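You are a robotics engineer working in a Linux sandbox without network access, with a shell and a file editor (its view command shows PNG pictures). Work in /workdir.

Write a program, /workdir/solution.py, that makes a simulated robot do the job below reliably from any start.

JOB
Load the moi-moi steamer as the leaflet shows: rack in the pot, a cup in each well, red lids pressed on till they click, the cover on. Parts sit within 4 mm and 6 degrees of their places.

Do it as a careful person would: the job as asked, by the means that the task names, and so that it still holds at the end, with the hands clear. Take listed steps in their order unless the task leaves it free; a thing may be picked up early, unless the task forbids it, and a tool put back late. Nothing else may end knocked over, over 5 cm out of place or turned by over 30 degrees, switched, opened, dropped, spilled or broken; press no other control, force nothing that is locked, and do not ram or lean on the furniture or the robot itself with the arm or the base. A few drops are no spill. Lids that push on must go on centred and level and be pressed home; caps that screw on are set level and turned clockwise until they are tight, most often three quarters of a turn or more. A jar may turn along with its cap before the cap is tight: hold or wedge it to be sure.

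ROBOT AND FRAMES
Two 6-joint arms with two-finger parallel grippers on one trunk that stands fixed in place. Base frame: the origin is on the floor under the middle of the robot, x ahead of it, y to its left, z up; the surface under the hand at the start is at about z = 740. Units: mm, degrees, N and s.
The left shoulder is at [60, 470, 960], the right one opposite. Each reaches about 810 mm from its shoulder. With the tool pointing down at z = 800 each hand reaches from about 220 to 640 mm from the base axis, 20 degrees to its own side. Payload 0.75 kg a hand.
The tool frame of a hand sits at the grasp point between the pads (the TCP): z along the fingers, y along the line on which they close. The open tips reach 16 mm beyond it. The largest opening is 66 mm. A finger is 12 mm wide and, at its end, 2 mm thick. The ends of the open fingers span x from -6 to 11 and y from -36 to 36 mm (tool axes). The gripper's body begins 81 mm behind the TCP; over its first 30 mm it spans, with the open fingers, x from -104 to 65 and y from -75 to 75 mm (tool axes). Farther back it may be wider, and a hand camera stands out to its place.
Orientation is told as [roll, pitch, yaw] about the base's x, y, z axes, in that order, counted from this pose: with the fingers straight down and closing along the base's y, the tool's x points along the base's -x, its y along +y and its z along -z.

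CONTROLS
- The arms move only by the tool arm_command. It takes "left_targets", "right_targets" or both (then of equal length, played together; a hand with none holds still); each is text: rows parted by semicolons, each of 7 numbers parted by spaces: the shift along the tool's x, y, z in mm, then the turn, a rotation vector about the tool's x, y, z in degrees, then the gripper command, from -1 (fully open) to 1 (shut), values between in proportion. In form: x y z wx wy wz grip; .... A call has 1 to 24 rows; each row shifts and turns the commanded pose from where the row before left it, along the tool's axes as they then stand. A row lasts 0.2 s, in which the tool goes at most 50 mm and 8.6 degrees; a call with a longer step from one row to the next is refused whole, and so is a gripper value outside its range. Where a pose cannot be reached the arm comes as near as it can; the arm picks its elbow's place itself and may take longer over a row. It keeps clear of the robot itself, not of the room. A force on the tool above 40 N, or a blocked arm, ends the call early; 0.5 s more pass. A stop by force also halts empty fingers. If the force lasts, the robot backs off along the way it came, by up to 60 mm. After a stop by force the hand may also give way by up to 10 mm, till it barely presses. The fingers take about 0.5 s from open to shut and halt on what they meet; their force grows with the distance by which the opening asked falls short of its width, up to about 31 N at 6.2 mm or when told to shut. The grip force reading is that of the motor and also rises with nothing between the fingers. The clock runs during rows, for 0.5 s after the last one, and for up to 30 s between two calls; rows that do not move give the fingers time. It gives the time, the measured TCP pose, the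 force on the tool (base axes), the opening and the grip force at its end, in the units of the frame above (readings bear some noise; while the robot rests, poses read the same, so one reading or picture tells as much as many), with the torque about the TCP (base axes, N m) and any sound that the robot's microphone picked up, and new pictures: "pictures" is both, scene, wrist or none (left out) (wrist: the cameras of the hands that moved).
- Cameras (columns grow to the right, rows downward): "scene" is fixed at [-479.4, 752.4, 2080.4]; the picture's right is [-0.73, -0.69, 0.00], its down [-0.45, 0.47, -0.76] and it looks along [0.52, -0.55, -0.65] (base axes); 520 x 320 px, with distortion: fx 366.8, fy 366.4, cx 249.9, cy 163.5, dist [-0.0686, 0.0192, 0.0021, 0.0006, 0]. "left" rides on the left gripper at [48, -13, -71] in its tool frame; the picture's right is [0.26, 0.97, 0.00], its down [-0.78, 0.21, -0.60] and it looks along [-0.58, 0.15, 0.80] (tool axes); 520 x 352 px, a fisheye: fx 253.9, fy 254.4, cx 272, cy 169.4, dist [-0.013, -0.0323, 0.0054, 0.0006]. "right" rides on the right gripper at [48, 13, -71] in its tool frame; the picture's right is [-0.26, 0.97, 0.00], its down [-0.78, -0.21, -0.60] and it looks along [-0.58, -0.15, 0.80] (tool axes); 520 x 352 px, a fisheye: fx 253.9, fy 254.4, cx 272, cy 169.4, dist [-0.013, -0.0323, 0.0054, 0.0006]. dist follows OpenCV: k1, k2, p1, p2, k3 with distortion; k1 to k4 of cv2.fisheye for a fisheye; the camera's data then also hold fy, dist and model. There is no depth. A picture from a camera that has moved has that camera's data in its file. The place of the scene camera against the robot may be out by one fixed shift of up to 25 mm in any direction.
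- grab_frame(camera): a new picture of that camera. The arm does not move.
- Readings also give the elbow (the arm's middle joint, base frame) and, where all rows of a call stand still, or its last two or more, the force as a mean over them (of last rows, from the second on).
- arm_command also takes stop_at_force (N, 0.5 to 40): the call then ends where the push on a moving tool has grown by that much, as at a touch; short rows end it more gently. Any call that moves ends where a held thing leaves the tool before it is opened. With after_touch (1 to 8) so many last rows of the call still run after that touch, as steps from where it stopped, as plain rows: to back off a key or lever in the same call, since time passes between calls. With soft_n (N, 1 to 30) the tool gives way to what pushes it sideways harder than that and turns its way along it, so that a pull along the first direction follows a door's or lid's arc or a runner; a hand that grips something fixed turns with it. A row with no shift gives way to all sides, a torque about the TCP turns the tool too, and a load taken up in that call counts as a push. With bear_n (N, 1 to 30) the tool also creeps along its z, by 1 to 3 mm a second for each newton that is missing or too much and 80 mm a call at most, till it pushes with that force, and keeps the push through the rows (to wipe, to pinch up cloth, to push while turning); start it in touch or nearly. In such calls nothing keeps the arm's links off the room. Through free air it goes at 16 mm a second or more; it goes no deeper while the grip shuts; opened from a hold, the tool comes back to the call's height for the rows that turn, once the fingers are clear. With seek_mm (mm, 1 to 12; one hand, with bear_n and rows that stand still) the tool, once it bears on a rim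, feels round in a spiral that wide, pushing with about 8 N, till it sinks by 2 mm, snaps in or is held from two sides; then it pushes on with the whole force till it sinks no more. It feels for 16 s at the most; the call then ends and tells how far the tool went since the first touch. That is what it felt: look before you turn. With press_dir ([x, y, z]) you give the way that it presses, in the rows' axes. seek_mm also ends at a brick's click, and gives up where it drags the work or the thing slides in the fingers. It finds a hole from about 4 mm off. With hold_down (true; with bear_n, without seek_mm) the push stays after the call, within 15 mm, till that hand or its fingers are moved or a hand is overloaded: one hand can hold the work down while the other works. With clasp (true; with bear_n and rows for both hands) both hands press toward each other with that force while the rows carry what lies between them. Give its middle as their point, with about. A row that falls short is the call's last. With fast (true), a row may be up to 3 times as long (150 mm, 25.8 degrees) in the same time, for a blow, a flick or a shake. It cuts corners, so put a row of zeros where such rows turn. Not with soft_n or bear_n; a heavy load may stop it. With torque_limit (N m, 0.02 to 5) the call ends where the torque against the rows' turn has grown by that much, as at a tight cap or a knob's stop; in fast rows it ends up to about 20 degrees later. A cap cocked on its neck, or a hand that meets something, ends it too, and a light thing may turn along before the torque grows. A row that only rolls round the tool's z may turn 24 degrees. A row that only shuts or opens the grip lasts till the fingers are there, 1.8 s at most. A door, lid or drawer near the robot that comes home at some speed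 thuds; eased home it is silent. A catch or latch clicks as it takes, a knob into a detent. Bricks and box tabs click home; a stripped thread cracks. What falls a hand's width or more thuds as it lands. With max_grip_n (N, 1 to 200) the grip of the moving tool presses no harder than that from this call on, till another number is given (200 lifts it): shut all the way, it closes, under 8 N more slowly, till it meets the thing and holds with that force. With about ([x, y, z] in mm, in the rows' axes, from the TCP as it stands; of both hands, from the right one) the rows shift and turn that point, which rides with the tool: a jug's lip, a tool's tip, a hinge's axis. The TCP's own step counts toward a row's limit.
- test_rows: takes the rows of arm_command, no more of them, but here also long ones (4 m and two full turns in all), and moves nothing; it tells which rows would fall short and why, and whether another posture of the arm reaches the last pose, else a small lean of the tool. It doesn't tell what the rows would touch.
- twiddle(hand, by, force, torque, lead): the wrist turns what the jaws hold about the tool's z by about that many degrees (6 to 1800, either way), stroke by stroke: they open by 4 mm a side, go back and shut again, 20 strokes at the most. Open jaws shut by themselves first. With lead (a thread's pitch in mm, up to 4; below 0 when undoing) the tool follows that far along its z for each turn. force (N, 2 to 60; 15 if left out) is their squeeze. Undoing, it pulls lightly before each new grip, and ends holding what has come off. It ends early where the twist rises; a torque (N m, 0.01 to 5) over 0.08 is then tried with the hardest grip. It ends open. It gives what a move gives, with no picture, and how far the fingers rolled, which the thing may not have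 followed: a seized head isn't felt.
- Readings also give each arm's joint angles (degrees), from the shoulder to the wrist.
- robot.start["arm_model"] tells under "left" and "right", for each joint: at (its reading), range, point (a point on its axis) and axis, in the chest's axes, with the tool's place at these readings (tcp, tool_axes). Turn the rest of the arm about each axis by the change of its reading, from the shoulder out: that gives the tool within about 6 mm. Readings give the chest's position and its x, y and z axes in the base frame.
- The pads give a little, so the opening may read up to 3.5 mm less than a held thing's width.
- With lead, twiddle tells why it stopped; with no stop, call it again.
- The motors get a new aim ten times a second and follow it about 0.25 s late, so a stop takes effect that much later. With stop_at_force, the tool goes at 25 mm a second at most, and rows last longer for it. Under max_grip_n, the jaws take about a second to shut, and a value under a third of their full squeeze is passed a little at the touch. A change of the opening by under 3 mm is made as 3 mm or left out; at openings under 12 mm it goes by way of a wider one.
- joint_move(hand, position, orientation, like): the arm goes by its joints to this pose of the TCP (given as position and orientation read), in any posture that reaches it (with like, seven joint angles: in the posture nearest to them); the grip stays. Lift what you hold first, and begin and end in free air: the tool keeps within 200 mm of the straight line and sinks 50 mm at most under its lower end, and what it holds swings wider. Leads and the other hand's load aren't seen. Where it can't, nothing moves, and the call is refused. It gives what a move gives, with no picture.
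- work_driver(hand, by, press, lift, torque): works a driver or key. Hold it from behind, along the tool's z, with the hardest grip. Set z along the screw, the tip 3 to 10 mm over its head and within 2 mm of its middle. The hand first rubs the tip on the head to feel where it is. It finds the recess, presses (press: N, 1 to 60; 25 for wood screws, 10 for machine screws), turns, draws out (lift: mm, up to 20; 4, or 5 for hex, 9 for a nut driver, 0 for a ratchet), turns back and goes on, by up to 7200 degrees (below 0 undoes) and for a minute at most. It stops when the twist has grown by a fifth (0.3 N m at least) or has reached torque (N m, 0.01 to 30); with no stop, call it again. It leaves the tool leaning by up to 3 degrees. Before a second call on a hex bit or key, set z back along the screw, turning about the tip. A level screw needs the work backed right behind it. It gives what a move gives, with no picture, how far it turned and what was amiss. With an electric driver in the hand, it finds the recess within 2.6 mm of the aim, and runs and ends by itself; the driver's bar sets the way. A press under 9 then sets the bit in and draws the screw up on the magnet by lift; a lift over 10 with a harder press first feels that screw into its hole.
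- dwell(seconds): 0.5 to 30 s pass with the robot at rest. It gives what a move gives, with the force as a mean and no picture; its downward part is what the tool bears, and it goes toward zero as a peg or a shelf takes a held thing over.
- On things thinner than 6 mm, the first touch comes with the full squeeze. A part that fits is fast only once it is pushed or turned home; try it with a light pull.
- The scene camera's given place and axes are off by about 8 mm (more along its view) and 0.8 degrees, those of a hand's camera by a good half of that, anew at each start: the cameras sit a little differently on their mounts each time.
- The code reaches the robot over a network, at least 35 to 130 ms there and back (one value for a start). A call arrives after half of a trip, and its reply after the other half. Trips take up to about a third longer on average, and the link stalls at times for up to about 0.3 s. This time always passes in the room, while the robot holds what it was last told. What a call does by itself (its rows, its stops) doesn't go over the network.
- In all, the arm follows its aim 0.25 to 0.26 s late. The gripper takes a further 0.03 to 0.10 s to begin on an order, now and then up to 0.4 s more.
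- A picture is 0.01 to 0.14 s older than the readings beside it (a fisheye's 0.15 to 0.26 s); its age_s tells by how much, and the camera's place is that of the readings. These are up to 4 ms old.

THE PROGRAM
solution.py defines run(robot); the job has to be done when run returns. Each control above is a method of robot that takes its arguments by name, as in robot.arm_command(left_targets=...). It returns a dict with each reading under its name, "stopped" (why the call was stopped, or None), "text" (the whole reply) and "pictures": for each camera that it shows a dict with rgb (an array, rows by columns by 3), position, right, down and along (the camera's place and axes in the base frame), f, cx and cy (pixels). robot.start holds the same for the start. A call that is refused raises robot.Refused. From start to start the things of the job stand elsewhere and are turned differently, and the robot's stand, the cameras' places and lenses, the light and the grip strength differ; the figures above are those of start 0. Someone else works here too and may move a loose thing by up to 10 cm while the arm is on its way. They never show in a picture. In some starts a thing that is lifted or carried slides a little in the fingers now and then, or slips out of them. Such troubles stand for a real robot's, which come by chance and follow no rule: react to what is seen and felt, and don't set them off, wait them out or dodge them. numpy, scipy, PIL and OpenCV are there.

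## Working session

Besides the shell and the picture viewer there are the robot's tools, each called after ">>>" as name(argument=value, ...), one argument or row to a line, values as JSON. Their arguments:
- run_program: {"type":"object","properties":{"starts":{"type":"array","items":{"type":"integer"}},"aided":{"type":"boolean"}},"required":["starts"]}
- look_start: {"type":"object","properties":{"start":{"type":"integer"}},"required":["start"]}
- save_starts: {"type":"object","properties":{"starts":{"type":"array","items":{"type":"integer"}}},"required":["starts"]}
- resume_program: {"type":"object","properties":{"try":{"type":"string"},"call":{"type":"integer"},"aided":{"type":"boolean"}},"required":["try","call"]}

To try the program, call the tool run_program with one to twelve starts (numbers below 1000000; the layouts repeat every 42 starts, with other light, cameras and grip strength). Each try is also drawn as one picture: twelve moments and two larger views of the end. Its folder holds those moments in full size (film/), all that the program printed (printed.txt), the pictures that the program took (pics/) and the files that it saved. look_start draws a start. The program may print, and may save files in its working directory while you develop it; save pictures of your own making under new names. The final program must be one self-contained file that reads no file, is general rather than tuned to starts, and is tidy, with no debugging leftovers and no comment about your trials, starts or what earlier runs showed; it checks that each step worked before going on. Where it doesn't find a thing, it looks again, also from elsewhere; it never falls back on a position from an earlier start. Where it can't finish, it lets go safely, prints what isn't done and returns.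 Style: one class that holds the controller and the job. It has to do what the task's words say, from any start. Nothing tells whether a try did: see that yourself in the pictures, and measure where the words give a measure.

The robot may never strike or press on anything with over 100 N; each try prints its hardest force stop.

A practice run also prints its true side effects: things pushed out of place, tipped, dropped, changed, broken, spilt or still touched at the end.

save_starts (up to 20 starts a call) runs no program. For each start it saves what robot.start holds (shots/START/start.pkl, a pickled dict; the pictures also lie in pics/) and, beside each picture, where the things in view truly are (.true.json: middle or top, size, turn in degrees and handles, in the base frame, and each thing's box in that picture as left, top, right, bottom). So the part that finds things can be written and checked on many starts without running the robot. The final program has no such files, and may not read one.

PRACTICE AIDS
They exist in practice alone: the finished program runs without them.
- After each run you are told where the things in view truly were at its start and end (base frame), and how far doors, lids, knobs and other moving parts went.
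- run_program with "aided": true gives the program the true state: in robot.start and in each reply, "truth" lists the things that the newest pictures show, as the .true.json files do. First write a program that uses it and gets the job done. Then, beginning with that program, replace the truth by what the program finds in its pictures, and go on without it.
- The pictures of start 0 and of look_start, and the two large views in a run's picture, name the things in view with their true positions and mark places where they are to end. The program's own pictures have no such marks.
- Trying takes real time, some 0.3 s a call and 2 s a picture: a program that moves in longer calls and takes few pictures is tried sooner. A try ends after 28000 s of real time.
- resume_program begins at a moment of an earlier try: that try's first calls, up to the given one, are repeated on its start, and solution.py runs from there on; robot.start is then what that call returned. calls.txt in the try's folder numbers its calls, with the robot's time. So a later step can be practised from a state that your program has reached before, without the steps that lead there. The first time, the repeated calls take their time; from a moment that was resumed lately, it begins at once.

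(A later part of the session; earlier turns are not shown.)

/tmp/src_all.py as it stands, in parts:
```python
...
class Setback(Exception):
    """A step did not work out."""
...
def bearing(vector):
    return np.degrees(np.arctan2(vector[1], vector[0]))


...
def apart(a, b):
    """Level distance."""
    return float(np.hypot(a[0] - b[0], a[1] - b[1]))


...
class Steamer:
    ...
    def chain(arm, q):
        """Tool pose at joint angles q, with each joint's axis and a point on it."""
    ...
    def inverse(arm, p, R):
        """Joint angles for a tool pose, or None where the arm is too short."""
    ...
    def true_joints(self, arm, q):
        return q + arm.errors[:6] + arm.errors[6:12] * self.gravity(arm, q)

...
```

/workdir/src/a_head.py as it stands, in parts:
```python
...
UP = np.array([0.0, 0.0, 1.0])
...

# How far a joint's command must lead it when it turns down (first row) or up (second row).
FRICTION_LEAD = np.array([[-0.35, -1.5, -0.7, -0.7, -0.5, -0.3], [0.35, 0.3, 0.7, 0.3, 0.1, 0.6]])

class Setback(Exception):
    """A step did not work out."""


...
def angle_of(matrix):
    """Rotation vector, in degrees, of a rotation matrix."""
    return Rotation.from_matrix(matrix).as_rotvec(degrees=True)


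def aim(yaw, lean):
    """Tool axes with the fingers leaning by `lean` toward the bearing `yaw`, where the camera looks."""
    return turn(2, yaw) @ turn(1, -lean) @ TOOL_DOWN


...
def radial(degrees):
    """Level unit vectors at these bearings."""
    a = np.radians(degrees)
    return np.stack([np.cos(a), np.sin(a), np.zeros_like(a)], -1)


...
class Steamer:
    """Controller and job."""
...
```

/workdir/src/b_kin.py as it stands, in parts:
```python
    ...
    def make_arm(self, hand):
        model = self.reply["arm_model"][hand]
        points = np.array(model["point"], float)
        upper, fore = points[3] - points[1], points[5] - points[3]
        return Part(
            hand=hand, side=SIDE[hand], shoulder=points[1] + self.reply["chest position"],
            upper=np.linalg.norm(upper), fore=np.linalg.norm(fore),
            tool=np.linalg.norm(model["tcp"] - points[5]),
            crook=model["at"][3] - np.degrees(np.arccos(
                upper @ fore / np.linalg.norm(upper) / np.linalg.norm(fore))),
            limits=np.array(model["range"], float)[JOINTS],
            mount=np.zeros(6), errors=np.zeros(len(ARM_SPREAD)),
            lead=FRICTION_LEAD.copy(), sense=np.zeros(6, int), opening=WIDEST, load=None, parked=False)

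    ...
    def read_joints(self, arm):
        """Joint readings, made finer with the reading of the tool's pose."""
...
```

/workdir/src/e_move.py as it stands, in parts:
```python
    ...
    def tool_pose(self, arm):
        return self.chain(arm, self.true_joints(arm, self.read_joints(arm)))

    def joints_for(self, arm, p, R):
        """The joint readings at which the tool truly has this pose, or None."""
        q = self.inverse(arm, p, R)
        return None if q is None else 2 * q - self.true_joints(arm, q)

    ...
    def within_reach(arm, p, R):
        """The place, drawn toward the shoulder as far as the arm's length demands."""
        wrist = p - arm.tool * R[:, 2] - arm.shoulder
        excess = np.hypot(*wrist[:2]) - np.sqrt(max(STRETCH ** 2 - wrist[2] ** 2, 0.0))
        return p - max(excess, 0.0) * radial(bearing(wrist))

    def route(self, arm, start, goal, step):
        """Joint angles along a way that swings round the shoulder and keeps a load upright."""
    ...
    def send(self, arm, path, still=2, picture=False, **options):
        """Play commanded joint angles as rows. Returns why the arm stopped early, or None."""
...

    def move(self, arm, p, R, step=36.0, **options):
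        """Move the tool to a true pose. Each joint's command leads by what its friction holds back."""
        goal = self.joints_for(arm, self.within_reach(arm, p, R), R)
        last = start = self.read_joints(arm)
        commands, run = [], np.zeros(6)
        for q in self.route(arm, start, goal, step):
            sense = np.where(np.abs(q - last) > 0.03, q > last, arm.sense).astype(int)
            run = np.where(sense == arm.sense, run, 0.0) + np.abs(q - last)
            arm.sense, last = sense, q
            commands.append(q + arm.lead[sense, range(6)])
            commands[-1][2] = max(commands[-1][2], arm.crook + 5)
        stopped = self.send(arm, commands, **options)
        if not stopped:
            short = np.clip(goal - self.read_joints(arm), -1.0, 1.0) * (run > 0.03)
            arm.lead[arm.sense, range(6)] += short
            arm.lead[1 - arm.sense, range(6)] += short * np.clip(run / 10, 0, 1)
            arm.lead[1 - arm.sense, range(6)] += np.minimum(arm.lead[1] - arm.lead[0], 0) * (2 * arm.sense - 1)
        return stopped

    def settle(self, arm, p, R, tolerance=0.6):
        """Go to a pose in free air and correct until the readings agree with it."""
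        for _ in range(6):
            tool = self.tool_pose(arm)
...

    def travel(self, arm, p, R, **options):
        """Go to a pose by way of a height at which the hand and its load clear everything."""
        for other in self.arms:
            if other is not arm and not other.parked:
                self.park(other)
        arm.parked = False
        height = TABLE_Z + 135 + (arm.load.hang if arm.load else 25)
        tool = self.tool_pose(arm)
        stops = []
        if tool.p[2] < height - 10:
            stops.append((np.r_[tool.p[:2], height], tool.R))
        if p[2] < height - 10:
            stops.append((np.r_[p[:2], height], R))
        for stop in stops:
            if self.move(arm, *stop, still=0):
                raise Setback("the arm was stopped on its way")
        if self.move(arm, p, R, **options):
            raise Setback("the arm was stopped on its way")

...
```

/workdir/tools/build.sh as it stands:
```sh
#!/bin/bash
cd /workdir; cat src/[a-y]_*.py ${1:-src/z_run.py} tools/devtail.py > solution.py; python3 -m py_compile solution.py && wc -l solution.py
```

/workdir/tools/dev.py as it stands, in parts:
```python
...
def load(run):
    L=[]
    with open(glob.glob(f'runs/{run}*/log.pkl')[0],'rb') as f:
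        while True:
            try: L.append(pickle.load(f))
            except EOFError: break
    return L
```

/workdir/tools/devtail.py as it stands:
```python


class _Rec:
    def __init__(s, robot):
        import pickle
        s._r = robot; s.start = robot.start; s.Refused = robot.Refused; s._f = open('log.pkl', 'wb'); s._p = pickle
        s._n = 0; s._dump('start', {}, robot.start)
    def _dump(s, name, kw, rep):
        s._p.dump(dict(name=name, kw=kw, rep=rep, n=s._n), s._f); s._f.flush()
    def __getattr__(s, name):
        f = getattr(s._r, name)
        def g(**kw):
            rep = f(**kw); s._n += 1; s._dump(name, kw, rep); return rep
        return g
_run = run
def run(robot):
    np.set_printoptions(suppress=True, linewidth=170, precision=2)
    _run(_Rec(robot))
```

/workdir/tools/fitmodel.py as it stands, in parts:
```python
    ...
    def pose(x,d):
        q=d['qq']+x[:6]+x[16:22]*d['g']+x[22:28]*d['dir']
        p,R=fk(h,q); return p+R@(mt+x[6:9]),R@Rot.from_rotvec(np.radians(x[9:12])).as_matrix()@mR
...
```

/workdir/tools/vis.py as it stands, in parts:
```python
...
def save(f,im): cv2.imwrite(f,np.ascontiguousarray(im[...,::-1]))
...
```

```bash
cd /workdir; python3 - <<'E'
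import numpy as np
np.set_printoptions(suppress=True,linewidth=190,precision=2)
X=np.load('runs/011_start26/out.npy')
for j in(4,2,1,3,0):
    Y=X[X[:,0]==j]; c=Y[:,2:8]; q=Y[:,8:]
    print('joint',j,'off0',c[0]-q[0]); print(' cmd',c[:,j]-c[0,j])
    for i in range(6): print('  q%d'%i,'*' if i==j else ' ',q[:,i]-q[0,i])
E
```

```text
joint 4 off0 [ 0.37  0.46  0.39 -0.12 -0.18  0.21]
 cmd [ 0.    0.15  0.3   0.45  0.6   0.75  0.9   1.05  0.9   0.75  0.6   0.45  0.3   0.15  0.   -0.15 -0.3  -0.45 -0.3  -0.15  0.    0.15]
  q0   [ 0.   -0.01 -0.01  0.01  0.01  0.04  0.06  0.07  0.08  0.09  0.09  0.1   0.11  0.13  0.15  0.14  0.14  0.16  0.16  0.17  0.17  0.19]
  q1   [ 0.   -0.    0.09  0.1   0.11  0.33  0.35  0.35  0.37  0.37  0.39  0.39  0.39  0.4   0.42  0.43  0.43  0.43  0.43  0.43  0.43  0.43]
  q2   [0.   0.31 0.31 0.29 0.3  0.3  0.26 0.25 0.23 0.24 0.21 0.22 0.22 0.21 0.15 0.19 0.22 0.23 0.23 0.25 0.22 0.22]
  q3   [ 0.   -0.   -0.07 -0.13 -0.12 -0.2  -0.21 -0.21 -0.2  -0.2  -0.2  -0.37 -0.37 -0.39 -0.18 -0.02 -0.02 -0.03 -0.03 -0.03 -0.02 -0.02]
  q4 * [ 0.   -0.2   0.25  0.3   0.29  0.98  1.01  1.    1.01  1.02  1.1   0.5   0.5   0.49  0.02 -0.17 -0.18 -0.28 -0.28 -0.38  0.02  0.02]
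  q5   [ 0.   -0.    0.01  0.04  0.04  0.17  0.13  0.14  0.14  0.14  0.15  0.25  0.26  0.32  0.27  0.27  0.27  0.23  0.23  0.23  0.14  0.14]
joint 2 off0 [ 0.17  0.03  0.41 -0.03 -0.15  0.09]
 cmd [ 0.    0.25  0.5   0.75  1.    1.25  1.5   1.75  1.5   1.25  1.    0.75  0.5   0.25  0.   -0.25 -0.5  -0.75 -0.5  -0.25  0.    0.25]
  q0   [ 0.   -0.01 -0.02  0.04  0.03  0.03  0.04  0.05  0.04  0.05  0.04  0.05  0.06  0.07  0.07  0.06  0.06  0.09  0.07  0.08  0.09  0.1 ]
  q1   [0.   0.04 0.04 0.02 0.05 0.04 0.03 0.05 0.05 0.04 0.05 0.04 0.02 0.06 0.06 0.05 0.06 0.04 0.05 0.03 0.04 0.03]
  q2 * [ 0.    0.41  0.59  0.9   1.24  1.42  1.68  1.98  1.97  1.98  1.91  1.5   1.48  0.8   0.78  0.47  0.18  0.04 -0.01  0.03  0.02  0.11]
  q3   [ 0.   -0.05 -0.12 -0.22 -0.3   0.11  0.07  0.06  0.06 -0.01 -0.01 -0.19 -0.19  0.13  0.09  0.02 -0.14 -0.14 -0.13 -0.2  -0.19 -0.23]
  q4   [ 0.   -0.22 -0.2  -0.19 -0.32 -0.2  -0.2  -0.21 -0.01 -0.2   0.03 -0.21 -0.1   0.19  0.09  0.19 -0.28 -0.01 -0.21  0.14 -0.01 -0.06]
  q5   [ 0.    0.01 -0.02  0.03  0.    0.02  0.04  0.04  0.04  0.01  0.01  0.03  0.03  0.04  0.05  0.02  0.03  0.04  0.03  0.05  0.05  0.07]
joint 1 off0 [ 0.04  0.26  0.38  0.22 -0.36  0.  ]
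 cmd [ 0.   0.3  0.6  0.9  1.2  1.5  1.8  2.1  1.8  1.5  1.2  0.9  0.6  0.3  0.  -0.3 -0.6 -0.9 -0.6 -0.3  0.   0.3]
  q0   [ 0.    0.   -0.01  0.01  0.02  0.03  0.03  0.    0.   -0.    0.01  0.02  0.03  0.02  0.04  0.02  0.04  0.02  0.02  0.04  0.04  0.03]
  q1 * [0.   0.05 0.31 0.59 0.95 1.51 1.57 1.84 1.85 1.86 1.82 1.82 1.8  1.72 1.37 1.22 0.98 0.58 0.58 0.58 0.57 0.58]
  q2   [0.   0.02 0.11 0.12 0.14 0.18 0.15 0.21 0.21 0.21 0.23 0.2  0.2  0.15 0.15 0.13 0.12 0.11 0.09 0.07 0.1  0.12]
  q3   [ 0.    0.01 -0.   -0.01 -0.01  0.36  0.35  0.33  0.33  0.33  0.28  0.14 -0.    0.31  0.02  0.32  0.24  0.09  0.1   0.    0.26  0.25]
  q4   [ 0.   -0.23 -0.3  -0.29 -0.33 -0.04 -0.27 -0.31 -0.22 -0.23 -0.2  -0.01  0.   -0.1  -0.08  0.1   0.08  0.21 -0.23 -0.33 -0.32 -0.02]
  q5   [ 0.    0.   -0.    0.    0.01 -0.01 -0.05 -0.06 -0.06 -0.06 -0.04  0.    0.    0.    0.01  0.    0.04  0.02  0.03  0.01  0.04  0.03]
joint 3 off0 [-0.   -0.01  0.25  0.17 -0.35 -0.  ]
 cmd [ 0.    0.15  0.3   0.45  0.6   0.75  0.9   1.05  0.9   0.75  0.6   0.45  0.3   0.15  0.   -0.15 -0.3  -0.45 -0.3  -0.15  0.    0.15]
  q0   [ 0.   -0.   -0.   -0.    0.01  0.01  0.01 -0.02 -0.01  0.    0.01  0.01  0.01  0.    0.   -0.   -0.   -0.01  0.01  0.01  0.01  0.01]
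  q1   [0.   0.02 0.02 0.02 0.03 0.04 0.05 0.04 0.03 0.03 0.04 0.04 0.03 0.03 0.03 0.03 0.04 0.01 0.03 0.02 0.02 0.04]
  q2   [ 0.   -0.02 -0.02 -0.02 -0.    0.01  0.02 -0.01  0.01  0.06  0.05  0.08  0.1   0.11  0.11  0.12  0.12  0.17  0.16  0.17  0.17  0.16]
  q3 * [0.   0.51 0.51 0.51 0.96 0.96 0.96 1.4  1.27 1.27 0.73 0.73 0.73 0.06 0.06 0.06 0.06 0.05 0.02 0.02 0.   0.46]
  q4   [ 0.   -0.   -0.   -0.1  -0.3  -0.37 -0.37 -0.1  -0.3  -0.4  -0.21 -0.27 -0.27 -0.27 -0.28 -0.28 -0.28 -0.31 -0.28 -0.27 -0.27 -0.31]
  q5   [ 0.   -0.01 -0.01 -0.01 -0.04 -0.04 -0.04 -0.09 -0.04 -0.04  0.03  0.03  0.03  0.03  0.03  0.03  0.03  0.03  0.05  0.05  0.    0.01]
joint 0 off0 [ 0.14 -0.05  0.08 -0.14 -0.03 -0.01]
 cmd [ 0.    0.15  0.3   0.45  0.6   0.75  0.9   1.05  0.9   0.75  0.6   0.45  0.3   0.15  0.   -0.15 -0.3  -0.45 -0.3  -0.15  0.    0.15]
  q0 * [ 0.    0.01  0.12  0.25  0.36  0.57  0.63  0.74  0.77  0.77  0.78  0.78  0.74  0.62  0.36  0.26  0.15 -0.06 -0.07 -0.07 -0.05  0.  ]
  q1   [ 0.    0.01 -0.01 -0.01 -0.01  0.01  0.02  0.02  0.01  0.02  0.02  0.02  0.03  0.03  0.01  0.02  0.01  0.06  0.08  0.06  0.06  0.07]
  q2   [ 0.    0.01  0.03  0.   -0.   -0.02 -0.06 -0.07 -0.08 -0.09 -0.1  -0.1  -0.09 -0.08 -0.07 -0.1  -0.09 -0.12 -0.13 -0.11 -0.11 -0.11]
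  q3   [ 0.    0.    0.   -0.01 -0.05 -0.06 -0.04 -0.12 -0.11 -0.11 -0.16 -0.16 -0.15 -0.23 -0.23 -0.25 -0.25 -0.22 -0.23 -0.22 -0.34  0.11]
  q4   [ 0.   -0.    0.14  0.24  0.3   0.29  0.32  0.29  0.29  0.29  0.28  0.28  0.22  0.21  0.23  0.22  0.23  0.19  0.21  0.2   0.2   0.22]
  q5   [ 0.    0.    0.01  0.03  0.04  0.    0.03  0.01  0.02  0.02 -0.01 -0.01 -0.08 -0.07 -0.05 -0.09 -0.09 -0.06 -0.07 -0.06  0.03 -0.08]
```

```bash
cd /workdir; python3 - <<'E'
p='/workdir/src/a_head.py'; s=open(p).read()
a=s.index("# How far a joint's command"); b=s.index("class Setback")
s=s[:a]+'''# How far friction leaves each joint behind its command, and the first guess at its steady lag.
FRICTION = np.array([0.3, 0.75, 0.42, 0.08, 0.1, 0.25])
STEADY_LAG = np.array([0.0, -0.45, 0.2, 0.2, -0.25, 0.0])


'''+s[b:]
open(p,'w').write(s)
p='/workdir/src/b_kin.py'; s=open(p).read()
s=s.replace("lead=FRICTION_LEAD.copy(), sense=np.zeros(6, int)","lag=STEADY_LAG.copy(), sense=np.zeros(6)")
open(p,'w').write(s)
p='/workdir/src/e_move.py'; s=open(p).read()
a=s.index("    def move("); b=s.index("    def travel(")
s=s[:a]+'''    def move(self, arm, p, R, step=36.0, **options):
        """Move the tool to a true pose. Each joint's command leads by what its friction holds back."""
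        goal = self.joints_for(arm, self.within_reach(arm, p, R), R)
        last = start = self.read_joints(arm)
        commands = []
        for q in self.route(arm, start, goal, step):
            turning = np.abs(q - last) > 0.04
            arm.sense, last = np.where(turning, np.sign(q - last), arm.sense), np.where(turning, q, last)
            commands.append(q + arm.lag + FRICTION * arm.sense)
            commands[-1][2] = max(commands[-1][2], arm.crook + 5)
        stopped = self.send(arm, commands, **options)
        if not stopped and options.get("still", 2):
            arm.lag += np.clip(goal - self.read_joints(arm), -1.0, 1.0)
        return stopped

    def glide(self, arm, point, target, **options):
        """Shift the tool, turned as it is, so that a point given in its axes comes to the target."""
        tool = self.tool_pose(arm)
        p = target - tool.R @ point
        return self.move(arm, p, tool.R, step=max(np.linalg.norm(p - tool.p) / 1.9, 1.0), **options)

'''+s[b:]
open(p,'w').write(s)
E
cat > tools/exp4.py <<'E'


def run(robot):
    s = Steamer(robot); out = []
    for a in s.arms:
        for k, yaw in enumerate((90, 162, 18, 306, 225)):
            R = aim(yaw, 15); pt = np.array([3, 0, 16.]); c = np.array([340., 0, 870]) + 64 * radial(yaw)
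            s.travel(a, c + 45 * UP - R @ pt, R)
            s.move(a, c + 32 * UP - R @ pt, R)
            E = []
            for h in (24, 17, 10, 4, -2, -10):
                s.glide(a, pt, c + h * UP, still=1)
                t = s.tool_pose(a); e = t.p + t.R @ pt - c - h * UP; E.append(np.r_[e, np.linalg.norm(angle_of(t.R @ R.T))])
            out.append(E)
    np.save('out.npy', np.array(out)); E = np.array(out)
    print(np.hypot(E[..., 0], E[..., 1]).T); print(E[..., 2].std(0), E[..., 3].mean(0))
E
tools/build.sh tools/exp4.py
```

```text
678 solution.py
```

>>> run_program(
  starts=[26,3],
  aided=true,
)

```text
start 26: the program ran to its end; ended at 170 s after 94 calls; force stops 0; side effects: none; picture: runs/012_start26/film.png
truly, at the start (base frame, mm): steamer pot middle [609.0, 41.0, 790.0], turned 0.0 degrees; steamer rack middle [589.0, 280.0, 782.0], turned 1.0 degrees; moi-moi cup middle [369.0, 389.0, 765.0], turned -152.0 degrees; moi-moi cup middle [335.0, 193.0, 765.0], turned 76.0 degrees; moi-moi cup middle [774.0, 459.0, 765.0], turned 175.0 degrees; moi-moi cup middle [475.0, 447.0, 765.0], turned -104.0 degrees; moi-moi cup middle [457.0, 539.0, 765.0], turned -158.0 degrees; steamer cover middle [645.0, -210.0, 760.0], turned -90.0 degrees; red cup lid middle [369.0, -118.0, 746.0], turned 46.0 degrees; red cup lid middle [452.0, -210.0, 746.0], turned -98.0 degrees; red cup lid middle [369.0, 10.0, 746.0], turned -78.0 degrees; red cup lid middle [419.0, -472.0, 746.0], turned 52.0 degrees; red cup lid middle [624.0, -460.0, 746.0], turned -10.0 degrees
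truly, at the end (base frame, mm): steamer pot middle [609.0, 41.0, 790.0], turned 0.0 degrees; steamer rack middle [589.0, 280.0, 782.0], turned 1.0 degrees; moi-moi cup middle [369.0, 389.0, 765.0], turned -152.0 degrees; moi-moi cup middle [335.0, 193.0, 765.0], turned 76.0 degrees; moi-moi cup middle [774.0, 459.0, 765.0], turned 175.0 degrees; moi-moi cup middle [475.0, 447.0, 765.0], turned -104.0 degrees; moi-moi cup middle [457.0, 539.0, 765.0], turned -158.0 degrees; steamer cover middle [645.0, -210.0, 760.0], turned -90.0 degrees; red cup lid middle [369.0, -118.0, 746.0], turned 46.0 degrees; red cup lid middle [452.0, -210.0, 746.0], turned -98.0 degrees; red cup lid middle [369.0, 10.0, 746.0], turned -78.0 degrees; red cup lid middle [419.0, -472.0, 746.0], turned 52.0 degrees; red cup lid middle [624.0, -460.0, 746.0], turned -10.0 degrees
[[0.33 1.65 0.41 0.83 0.51 1.62 1.6  2.63 0.36 0.62]
 [0.65 1.31 0.78 0.79 1.08 0.95 0.46 1.42 0.52 1.15]
 [0.7  1.32 0.26 1.54 0.48 2.62 0.59 0.31 0.28 0.34]
 [0.59 2.39 0.81 0.63 1.06 2.02 0.26 0.51 0.15 0.7 ]
 [0.39 0.23 1.21 0.4  0.89 1.09 0.27 0.06 0.27 0.26]
 [0.74 1.02 2.   0.81 1.4  0.82 0.61 0.87 0.5  0.44]]
[1.67 1.63 1.7  1.42 1.68 1.42] [0.44 0.43 0.46 0.4  0.5  0.42]

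start 3: the program ran to its end; ended at 168 s after 94 calls; force stops 0; side effects: none; picture: runs/012_start3/film.png
truly, at the start (base frame, mm): steamer pot middle [550.0, 150.0, 790.0], turned 0.0 degrees; steamer rack middle [596.0, 401.0, 782.0], turned -88.0 degrees; moi-moi cup middle [440.0, 301.0, 765.0], turned -93.0 degrees; moi-moi cup middle [318.0, 354.0, 765.0], turned -53.0 degrees; moi-moi cup middle [412.0, 684.0, 765.0], turned -100.0 degrees; moi-moi cup middle [416.0, 582.0, 765.0], turned -163.0 degrees; moi-moi cup middle [400.0, 378.0, 765.0], turned -94.0 degrees; steamer cover middle [573.0, -117.0, 760.0], turned -81.0 degrees; red cup lid middle [322.0, 242.0, 746.0], turned -174.0 degrees; red cup lid middle [369.0, -20.0, 746.0], turned 2.0 degrees; red cup lid middle [369.0, -156.0, 746.0], turned 106.0 degrees; red cup lid middle [385.0, -335.0, 746.0], turned -164.0 degrees; red cup lid middle [541.0, -337.0, 746.0], turned -39.0 degrees
truly, at the end (base frame, mm): steamer pot middle [550.0, 150.0, 790.0], turned 0.0 degrees; steamer rack middle [596.0, 401.0, 782.0], turned -88.0 degrees; moi-moi cup middle [440.0, 301.0, 765.0], turned -93.0 degrees; moi-moi cup middle [318.0, 354.0, 765.0], turned -53.0 degrees; moi-moi cup middle [412.0, 684.0, 765.0], turned -100.0 degrees; moi-moi cup middle [416.0, 582.0, 765.0], turned -163.0 degrees; moi-moi cup middle [400.0, 378.0, 765.0], turned -94.0 degrees; steamer cover middle [573.0, -117.0, 760.0], turned -81.0 degrees; red cup lid middle [322.0, 242.0, 746.0], turned -174.0 degrees; red cup lid middle [369.0, -20.0, 746.0], turned 2.0 degrees; red cup lid middle [369.0, -156.0, 746.0], turned 106.0 degrees; red cup lid middle [385.0, -335.0, 746.0], turned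 -164.0 degrees; red cup lid middle [541.0, -337.0, 746.0], turned -39.0 degrees
[[1.42 0.62 1.28 1.36 0.97 3.01 2.29 0.67 1.68 1.24]
 [1.71 0.82 0.81 1.18 0.61 1.52 0.96 1.   1.55 1.56]
 [2.35 0.91 0.98 1.47 0.33 1.12 1.93 1.14 1.43 0.84]
 [0.41 0.56 0.53 0.82 0.77 0.86 2.15 1.1  0.87 0.06]
 [0.92 0.24 0.68 1.1  0.2  2.37 0.41 2.79 1.42 0.5 ]
 [0.18 0.29 1.35 0.65 0.63 2.75 0.84 3.34 1.6  1.11]]
[2.78 1.28 2.14 1.62 1.19 1.38] [0.38 0.46 0.46 0.45 0.45 0.46]
```

```bash
cd /workdir; cat > tools/exp5.py <<'E'


def run(robot):
    s = Steamer(robot); out = []
    a = s.arms[1]
    for name, d, n, kw in (('4x1', 4, 1, {}), ('8x1', 8, 1, {}), ('8x4', 8, 4, {}), ('14x2', 14, 2, {}), ('4x4', 4, 4, {}), ('8 force', 8, 1, dict(stop_at_force=30))):
        D = []; Q = []
        for k, yaw in enumerate((90, 162, 18, 306)):
            R = aim(yaw, 15); pt = np.array([3, 0, 16.]); c = np.array([340., 0, 795]) + 64 * radial(yaw) + 6 * d * UP
            s.travel(a, c + 25 * UP - R @ pt, R, still=0)
            s.move(a, c - R @ pt, R)
            E = []; O = []
            for i in range(6):
                t = s.chain(a, a.command)
                s.send(a, [s.inverse(a, t.p - d * UP * (j + 1) / n, t.R) for j in range(n)], still=0, **kw)
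                t = s.tool_pose(a); E.append(t.p + t.R @ pt - c + d * (i + 1) * UP); O.append(a.command - s.read_joints(a))
            D += list(np.diff(E, axis=0)); Q += list(np.diff(O, axis=0))
            out.append((name, yaw, np.array(E), np.array(O)))
        D = np.array(D); print(name, np.sqrt((D ** 2).mean(0)), np.hypot(*D.T[:2]).max().round(2), np.sqrt((np.array(Q) ** 2).mean(0)))
    import pickle; pickle.dump(out, open('out.pkl', 'wb'))
E
tools/build.sh tools/exp5.py; python3 - <<'E'
import json,glob,numpy as np
for n in (14,10,33,19,39):
    T=json.load(open(glob.glob(f'/workdir/shots/{n}/pics/*scene*.true.json')[0]))['things']
    print(n,[(t['name'][-4:],t['centre'][:2]) for t in T if np.hypot(t['centre'][0]-340,t['centre'][1])<t['size'][1]/2+130])
E
```

```text
682 solution.py
14 [(' pot', [554.0, 51.0])]
10 [(' pot', [538.0, -45.0]), (' lid', [302.0, -98.0])]
33 [(' cup', [371.0, -62.0])]
19 [(' pot', [558.0, 57.0]), (' cup', [344.0, -51.0])]
39 [(' pot', [560.0, 52.0]), (' cup', [342.0, -37.0])]
```

>>> run_program(
  starts=[14,56],
  aided=true,
)

```text
start 14: the program ran to its end; ended at 321 s after 236 calls; force stops 0; side effects: none; picture: runs/013_start14/film.png
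truly, at the start (base frame, mm): steamer pot middle [554.0, 51.0, 790.0], turned 1.0 degrees; steamer rack middle [581.0, 303.0, 782.0], turned -98.0 degrees; moi-moi cup middle [413.0, 240.0, 765.0], turned -156.0 degrees; moi-moi cup middle [227.0, 217.0, 765.0], turned 93.0 degrees; moi-moi cup middle [296.0, 311.0, 765.0], turned -40.0 degrees; moi-moi cup middle [425.0, 476.0, 765.0], turned 10.0 degrees; moi-moi cup middle [649.0, 497.0, 765.0], turned -165.0 degrees; steamer cover middle [588.0, -227.0, 760.0], turned -92.0 degrees; red cup lid middle [309.0, 192.0, 746.0], turned 15.0 degrees; red cup lid middle [536.0, -400.0, 746.0], turned 177.0 degrees; red cup lid middle [383.0, -398.0, 746.0], turned -150.0 degrees; red cup lid middle [370.0, -198.0, 746.0], turned -81.0 degrees; red cup lid middle [329.0, -305.0, 746.0], turned 140.0 degrees
truly, at the end (base frame, mm): steamer pot middle [554.0, 51.0, 790.0], turned 1.0 degrees; steamer rack middle [581.0, 303.0, 782.0], turned -98.0 degrees; moi-moi cup middle [413.0, 240.0, 765.0], turned -156.0 degrees; moi-moi cup middle [227.0, 217.0, 765.0], turned 93.0 degrees; moi-moi cup middle [296.0, 311.0, 765.0], turned -40.0 degrees; moi-moi cup middle [425.0, 476.0, 765.0], turned 10.0 degrees; moi-moi cup middle [649.0, 497.0, 765.0], turned -165.0 degrees; steamer cover middle [588.0, -227.0, 760.0], turned -92.0 degrees; red cup lid middle [309.0, 192.0, 746.0], turned 15.0 degrees; red cup lid middle [536.0, -400.0, 746.0], turned 177.0 degrees; red cup lid middle [383.0, -398.0, 746.0], turned -150.0 degrees; red cup lid middle [370.0, -198.0, 746.0], turned -81.0 degrees; red cup lid middle [329.0, -305.0, 746.0], turned 140.0 degrees
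4x1 [0.31 0.45 0.95] 1.46 [0.02 0.11 0.13 0.03 0.11 0.07]
8x1 [0.32 0.45 0.5 ] 0.94 [0.01 0.13 0.23 0.02 0.13 0.08]
8x4 [0.46 0.71 1.37] 2.07 [0.02 0.15 0.23 0.03 0.16 0.07]
14x2 [0.36 0.46 0.65] 1.04 [0.02 0.14 0.29 0.05 0.18 0.08]
4x4 [0.29 0.42 0.88] 0.99 [0.02 0.14 0.19 0.03 0.17 0.06]
8 force [0.36 0.45 0.42] 1.05 [0.02 0.13 0.23 0.04 0.13 0.08]

start 56: the program ran to its end; ended at 319 s after 236 calls; force stops 0; side effects: none; picture: runs/013_start56/film.png
truly, at the start (base frame, mm): steamer pot middle [554.0, 51.0, 790.0], turned 1.0 degrees; steamer rack middle [581.0, 303.0, 782.0], turned -98.0 degrees; moi-moi cup middle [413.0, 240.0, 765.0], turned -156.0 degrees; moi-moi cup middle [227.0, 217.0, 765.0], turned 93.0 degrees; moi-moi cup middle [296.0, 311.0, 765.0], turned -40.0 degrees; moi-moi cup middle [425.0, 476.0, 765.0], turned 10.0 degrees; moi-moi cup middle [649.0, 497.0, 765.0], turned -165.0 degrees; steamer cover middle [588.0, -227.0, 760.0], turned -92.0 degrees; red cup lid middle [309.0, 192.0, 746.0], turned 15.0 degrees; red cup lid middle [536.0, -400.0, 746.0], turned 177.0 degrees; red cup lid middle [383.0, -398.0, 746.0], turned -150.0 degrees; red cup lid middle [370.0, -198.0, 746.0], turned -81.0 degrees; red cup lid middle [329.0, -305.0, 746.0], turned 140.0 degrees
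truly, at the end (base frame, mm): steamer pot middle [554.0, 51.0, 790.0], turned 1.0 degrees; steamer rack middle [581.0, 303.0, 782.0], turned -98.0 degrees; moi-moi cup middle [413.0, 240.0, 765.0], turned -156.0 degrees; moi-moi cup middle [227.0, 217.0, 765.0], turned 93.0 degrees; moi-moi cup middle [296.0, 311.0, 765.0], turned -40.0 degrees; moi-moi cup middle [425.0, 476.0, 765.0], turned 10.0 degrees; moi-moi cup middle [649.0, 497.0, 765.0], turned -165.0 degrees; steamer cover middle [588.0, -227.0, 760.0], turned -92.0 degrees; red cup lid middle [309.0, 192.0, 746.0], turned 15.0 degrees; red cup lid middle [536.0, -400.0, 746.0], turned 177.0 degrees; red cup lid middle [383.0, -398.0, 746.0], turned -150.0 degrees; red cup lid middle [370.0, -198.0, 746.0], turned -81.0 degrees; red cup lid middle [329.0, -305.0, 746.0], turned 140.0 degrees
4x1 [0.31 0.32 0.64] 0.95 [0.03 0.09 0.15 0.03 0.09 0.04]
8x1 [0.28 0.47 0.53] 1.28 [0.03 0.14 0.29 0.07 0.2  0.05]
8x4 [0.4  0.68 1.12] 1.36 [0.02 0.16 0.21 0.07 0.14 0.11]
14x2 [0.48 0.63 1.66] 1.32 [0.02 0.21 0.31 0.03 0.16 0.08]
4x4 [0.39 0.66 1.07] 1.5 [0.02 0.13 0.17 0.04 0.14 0.08]
8 force [0.36 0.44 0.81] 1.31 [0.02 0.13 0.19 0.03 0.12 0.07]
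```

```bash
cd /workdir; python3 - <<'E'
p='/workdir/src/e_move.py'; s=open(p).read()
a=s.index("    def glide("); b=s.index("    def travel(")
s=s[:a]+'''    def glide(self, arm, point, target, still=0, **options):
        """A short step down and aside that brings a point, given in the tool's axes, to the target.

        The command is only shifted, so the joints stay on the same side of their friction.
        The first joint alone, whose friction is widest at the tool, is led across it.
        """
        q = self.read_joints(arm)
        tool = self.chain(arm, self.true_joints(arm, q))
        miss = target - tool.p - tool.R @ point
        out = radial(bearing(tool.points[3] - arm.shoulder))
        across = np.cross(UP, out)
        asked = self.chain(arm, arm.command)
        p = asked.p + 0.8 * (miss @ out) * out + min(miss[2], 0.0) * UP
        command = self.inverse(arm, p, asked.R)
        if command is None:
            raise Setback("the place is out of reach")
        if abs(miss @ across) > 0.5:
            swing = -arm.side * np.degrees(miss @ across / ((target - arm.shoulder) @ out))
            arm.sense[0] = np.sign(swing)
            pushed = q[0] + FRICTION[0] * arm.sense[0]
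            command[0] = 0.8 * swing + (command[0] if (command[0] - pushed) * swing > 0 else pushed)
        rows = int(np.linalg.norm(p - asked.p) / 12) + 1
        return self.send(arm, np.linspace(arm.command, command, rows + 1)[1:], still, **options)

    def line_up(self, arm, point, target, tolerance=0.8):
        """Come down in steps till the point is at the target, which lies in free air."""
        for tries in range(9):
            tool = self.tool_pose(arm)
            at = tool.p + tool.R @ point
            drop = at[2] - target[2]
            if drop < 2.0 and apart(at, target) < tolerance * (1 + tries / 8):
                return
            rest = 0.0 if drop < 9 else min(0.55 * drop, 15.0)
            if self.glide(arm, point, target + rest * UP):
                break
        raise Setback("the hand could not be lined up")

'''+s[b:]
open(p,'w').write(s)
E
cat > tools/exp4.py <<'E'


def run(robot):
    s = Steamer(robot); out = []
    for a in s.arms:
        for k, yaw in enumerate((90, 162, 18, 306, 225, 60, 340)):
            R = aim(yaw, 15); pt = np.array([3, 0, 16.]); c = np.array([340., 0, 810]) + 64 * radial(yaw)
            s.travel(a, c + 45 * UP - R @ pt, R)
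            n = robot._n; c = c + [1.5, -1, 0]
            try: s.line_up(a, pt, c + 4 * UP)
            except Setback: print('fail')
            E = [robot._n - n]
            for h in (4, -6):
                if h < 0: s.glide(a, pt, c + h * UP)
                t = s.tool_pose(a); e = t.p + t.R @ pt - c - h * UP; E += [np.hypot(*e[:2]), e[2]]
            out.append(E + [np.linalg.norm(angle_of(t.R @ R.T))])
    print(np.array(out).T)
E
tools/build.sh tools/exp4.py
```

```text
710 solution.py
```

>>> run_program(
  starts=[14,56],
  aided=true,
)

```text
start 14: the program ran to its end; ended at 169 s after 115 calls; force stops 0; side effects: none; picture: runs/014_start14/film.png
truly, at the start (base frame, mm): steamer pot middle [554.0, 51.0, 790.0], turned 1.0 degrees; steamer rack middle [581.0, 303.0, 782.0], turned -98.0 degrees; moi-moi cup middle [413.0, 240.0, 765.0], turned -156.0 degrees; moi-moi cup middle [227.0, 217.0, 765.0], turned 93.0 degrees; moi-moi cup middle [296.0, 311.0, 765.0], turned -40.0 degrees; moi-moi cup middle [425.0, 476.0, 765.0], turned 10.0 degrees; moi-moi cup middle [649.0, 497.0, 765.0], turned -165.0 degrees; steamer cover middle [588.0, -227.0, 760.0], turned -92.0 degrees; red cup lid middle [309.0, 192.0, 746.0], turned 15.0 degrees; red cup lid middle [536.0, -400.0, 746.0], turned 177.0 degrees; red cup lid middle [383.0, -398.0, 746.0], turned -150.0 degrees; red cup lid middle [370.0, -198.0, 746.0], turned -81.0 degrees; red cup lid middle [329.0, -305.0, 746.0], turned 140.0 degrees
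truly, at the end (base frame, mm): steamer pot middle [554.0, 52.0, 790.0], turned 0.0 degrees; steamer rack middle [581.0, 303.0, 782.0], turned -98.0 degrees; moi-moi cup middle [413.0, 240.0, 765.0], turned -156.0 degrees; moi-moi cup middle [227.0, 217.0, 765.0], turned 93.0 degrees; moi-moi cup middle [296.0, 311.0, 765.0], turned -40.0 degrees; moi-moi cup middle [425.0, 476.0, 765.0], turned 10.0 degrees; moi-moi cup middle [649.0, 497.0, 765.0], turned -165.0 degrees; steamer cover middle [588.0, -227.0, 760.0], turned -92.0 degrees; red cup lid middle [309.0, 192.0, 746.0], turned 15.0 degrees; red cup lid middle [536.0, -400.0, 746.0], turned 177.0 degrees; red cup lid middle [383.0, -398.0, 746.0], turned -150.0 degrees; red cup lid middle [370.0, -198.0, 746.0], turned -81.0 degrees; red cup lid middle [329.0, -305.0, 746.0], turned 140.0 degrees; leaflet middle [826.0, 59.0, 873.0], turned -92.0 degrees
fail
[[ 3.    4.    3.    4.    3.    3.    9.    4.    3.    4.    3.    3.    4.    4.  ]
 [ 0.49  0.48  1.01  0.4   0.82  0.51  2.63  0.81  0.2   0.75  1.    0.94  0.21  0.5 ]
 [ 0.38 -2.62 -0.75  0.09 -0.89 -0.14 -2.37 -0.09  0.57 -0.08 -2.65 -0.14  0.41 -0.07]
 [ 0.48  0.77  0.37  2.5   0.76  1.51  2.83  0.76  0.91  0.62  1.34  0.06  1.73  0.59]
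 [-0.11  2.32 -0.11  3.09  0.99  7.57  6.72  0.32  0.01  0.08  0.22  0.64  8.31  0.61]
 [ 0.51  0.59  1.33  0.98  0.31  0.56  1.    0.33  0.23  0.42  0.6   0.45  0.17  0.22]]

start 56: the program ran to its end; ended at 168 s after 117 calls; force stops 0; side effects: none; picture: runs/014_start56/film.png
truly, at the start (base frame, mm): steamer pot middle [554.0, 51.0, 790.0], turned 1.0 degrees; steamer rack middle [581.0, 303.0, 782.0], turned -98.0 degrees; moi-moi cup middle [413.0, 240.0, 765.0], turned -156.0 degrees; moi-moi cup middle [227.0, 217.0, 765.0], turned 93.0 degrees; moi-moi cup middle [296.0, 311.0, 765.0], turned -40.0 degrees; moi-moi cup middle [425.0, 476.0, 765.0], turned 10.0 degrees; moi-moi cup middle [649.0, 497.0, 765.0], turned -165.0 degrees; steamer cover middle [588.0, -227.0, 760.0], turned -92.0 degrees; red cup lid middle [309.0, 192.0, 746.0], turned 15.0 degrees; red cup lid middle [536.0, -400.0, 746.0], turned 177.0 degrees; red cup lid middle [383.0, -398.0, 746.0], turned -150.0 degrees; red cup lid middle [370.0, -198.0, 746.0], turned -81.0 degrees; red cup lid middle [329.0, -305.0, 746.0], turned 140.0 degrees
truly, at the end (base frame, mm): steamer pot middle [554.0, 52.0, 790.0], turned 0.0 degrees; steamer rack middle [581.0, 303.0, 782.0], turned -98.0 degrees; moi-moi cup middle [413.0, 240.0, 765.0], turned -156.0 degrees; moi-moi cup middle [227.0, 217.0, 765.0], turned 93.0 degrees; moi-moi cup middle [296.0, 311.0, 765.0], turned -40.0 degrees; moi-moi cup middle [425.0, 476.0, 765.0], turned 10.0 degrees; moi-moi cup middle [649.0, 497.0, 765.0], turned -165.0 degrees; steamer cover middle [588.0, -227.0, 760.0], turned -92.0 degrees; red cup lid middle [309.0, 192.0, 746.0], turned 15.0 degrees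; red cup lid middle [536.0, -400.0, 746.0], turned 177.0 degrees; red cup lid middle [383.0, -398.0, 746.0], turned -150.0 degrees; red cup lid middle [370.0, -198.0, 746.0], turned -81.0 degrees; red cup lid middle [329.0, -305.0, 746.0], turned 140.0 degrees; leaflet middle [826.0, 59.0, 873.0], turned -92.0 degrees
fail
[[ 3.    6.    3.    4.    5.    3.    9.    3.    4.    3.    3.    3.    3.    4.  ]
 [ 0.42  0.29  0.58  0.78  1.09  0.76  1.81  0.5   0.98  0.9   0.19  0.55  0.25  0.94]
 [ 0.35 -3.18  0.85 -2.27 -4.52  1.5  -0.39  0.82 -0.15  1.04 -0.37  0.47  1.34 -3.52]
 [ 0.27  1.75  0.39  1.33  1.05  1.68  1.78  0.31  0.08  0.3   0.92  0.28  2.93  0.95]
 [ 0.43  1.73 -0.37  1.26  0.12 10.85  9.61 -0.44  0.28 -1.6   0.04 -0.3   1.45  3.28]
 [ 0.25  0.68  0.56  0.71  0.89  0.96  0.99  0.34  0.15  0.72  0.14  0.34  0.45  0.51]]
```

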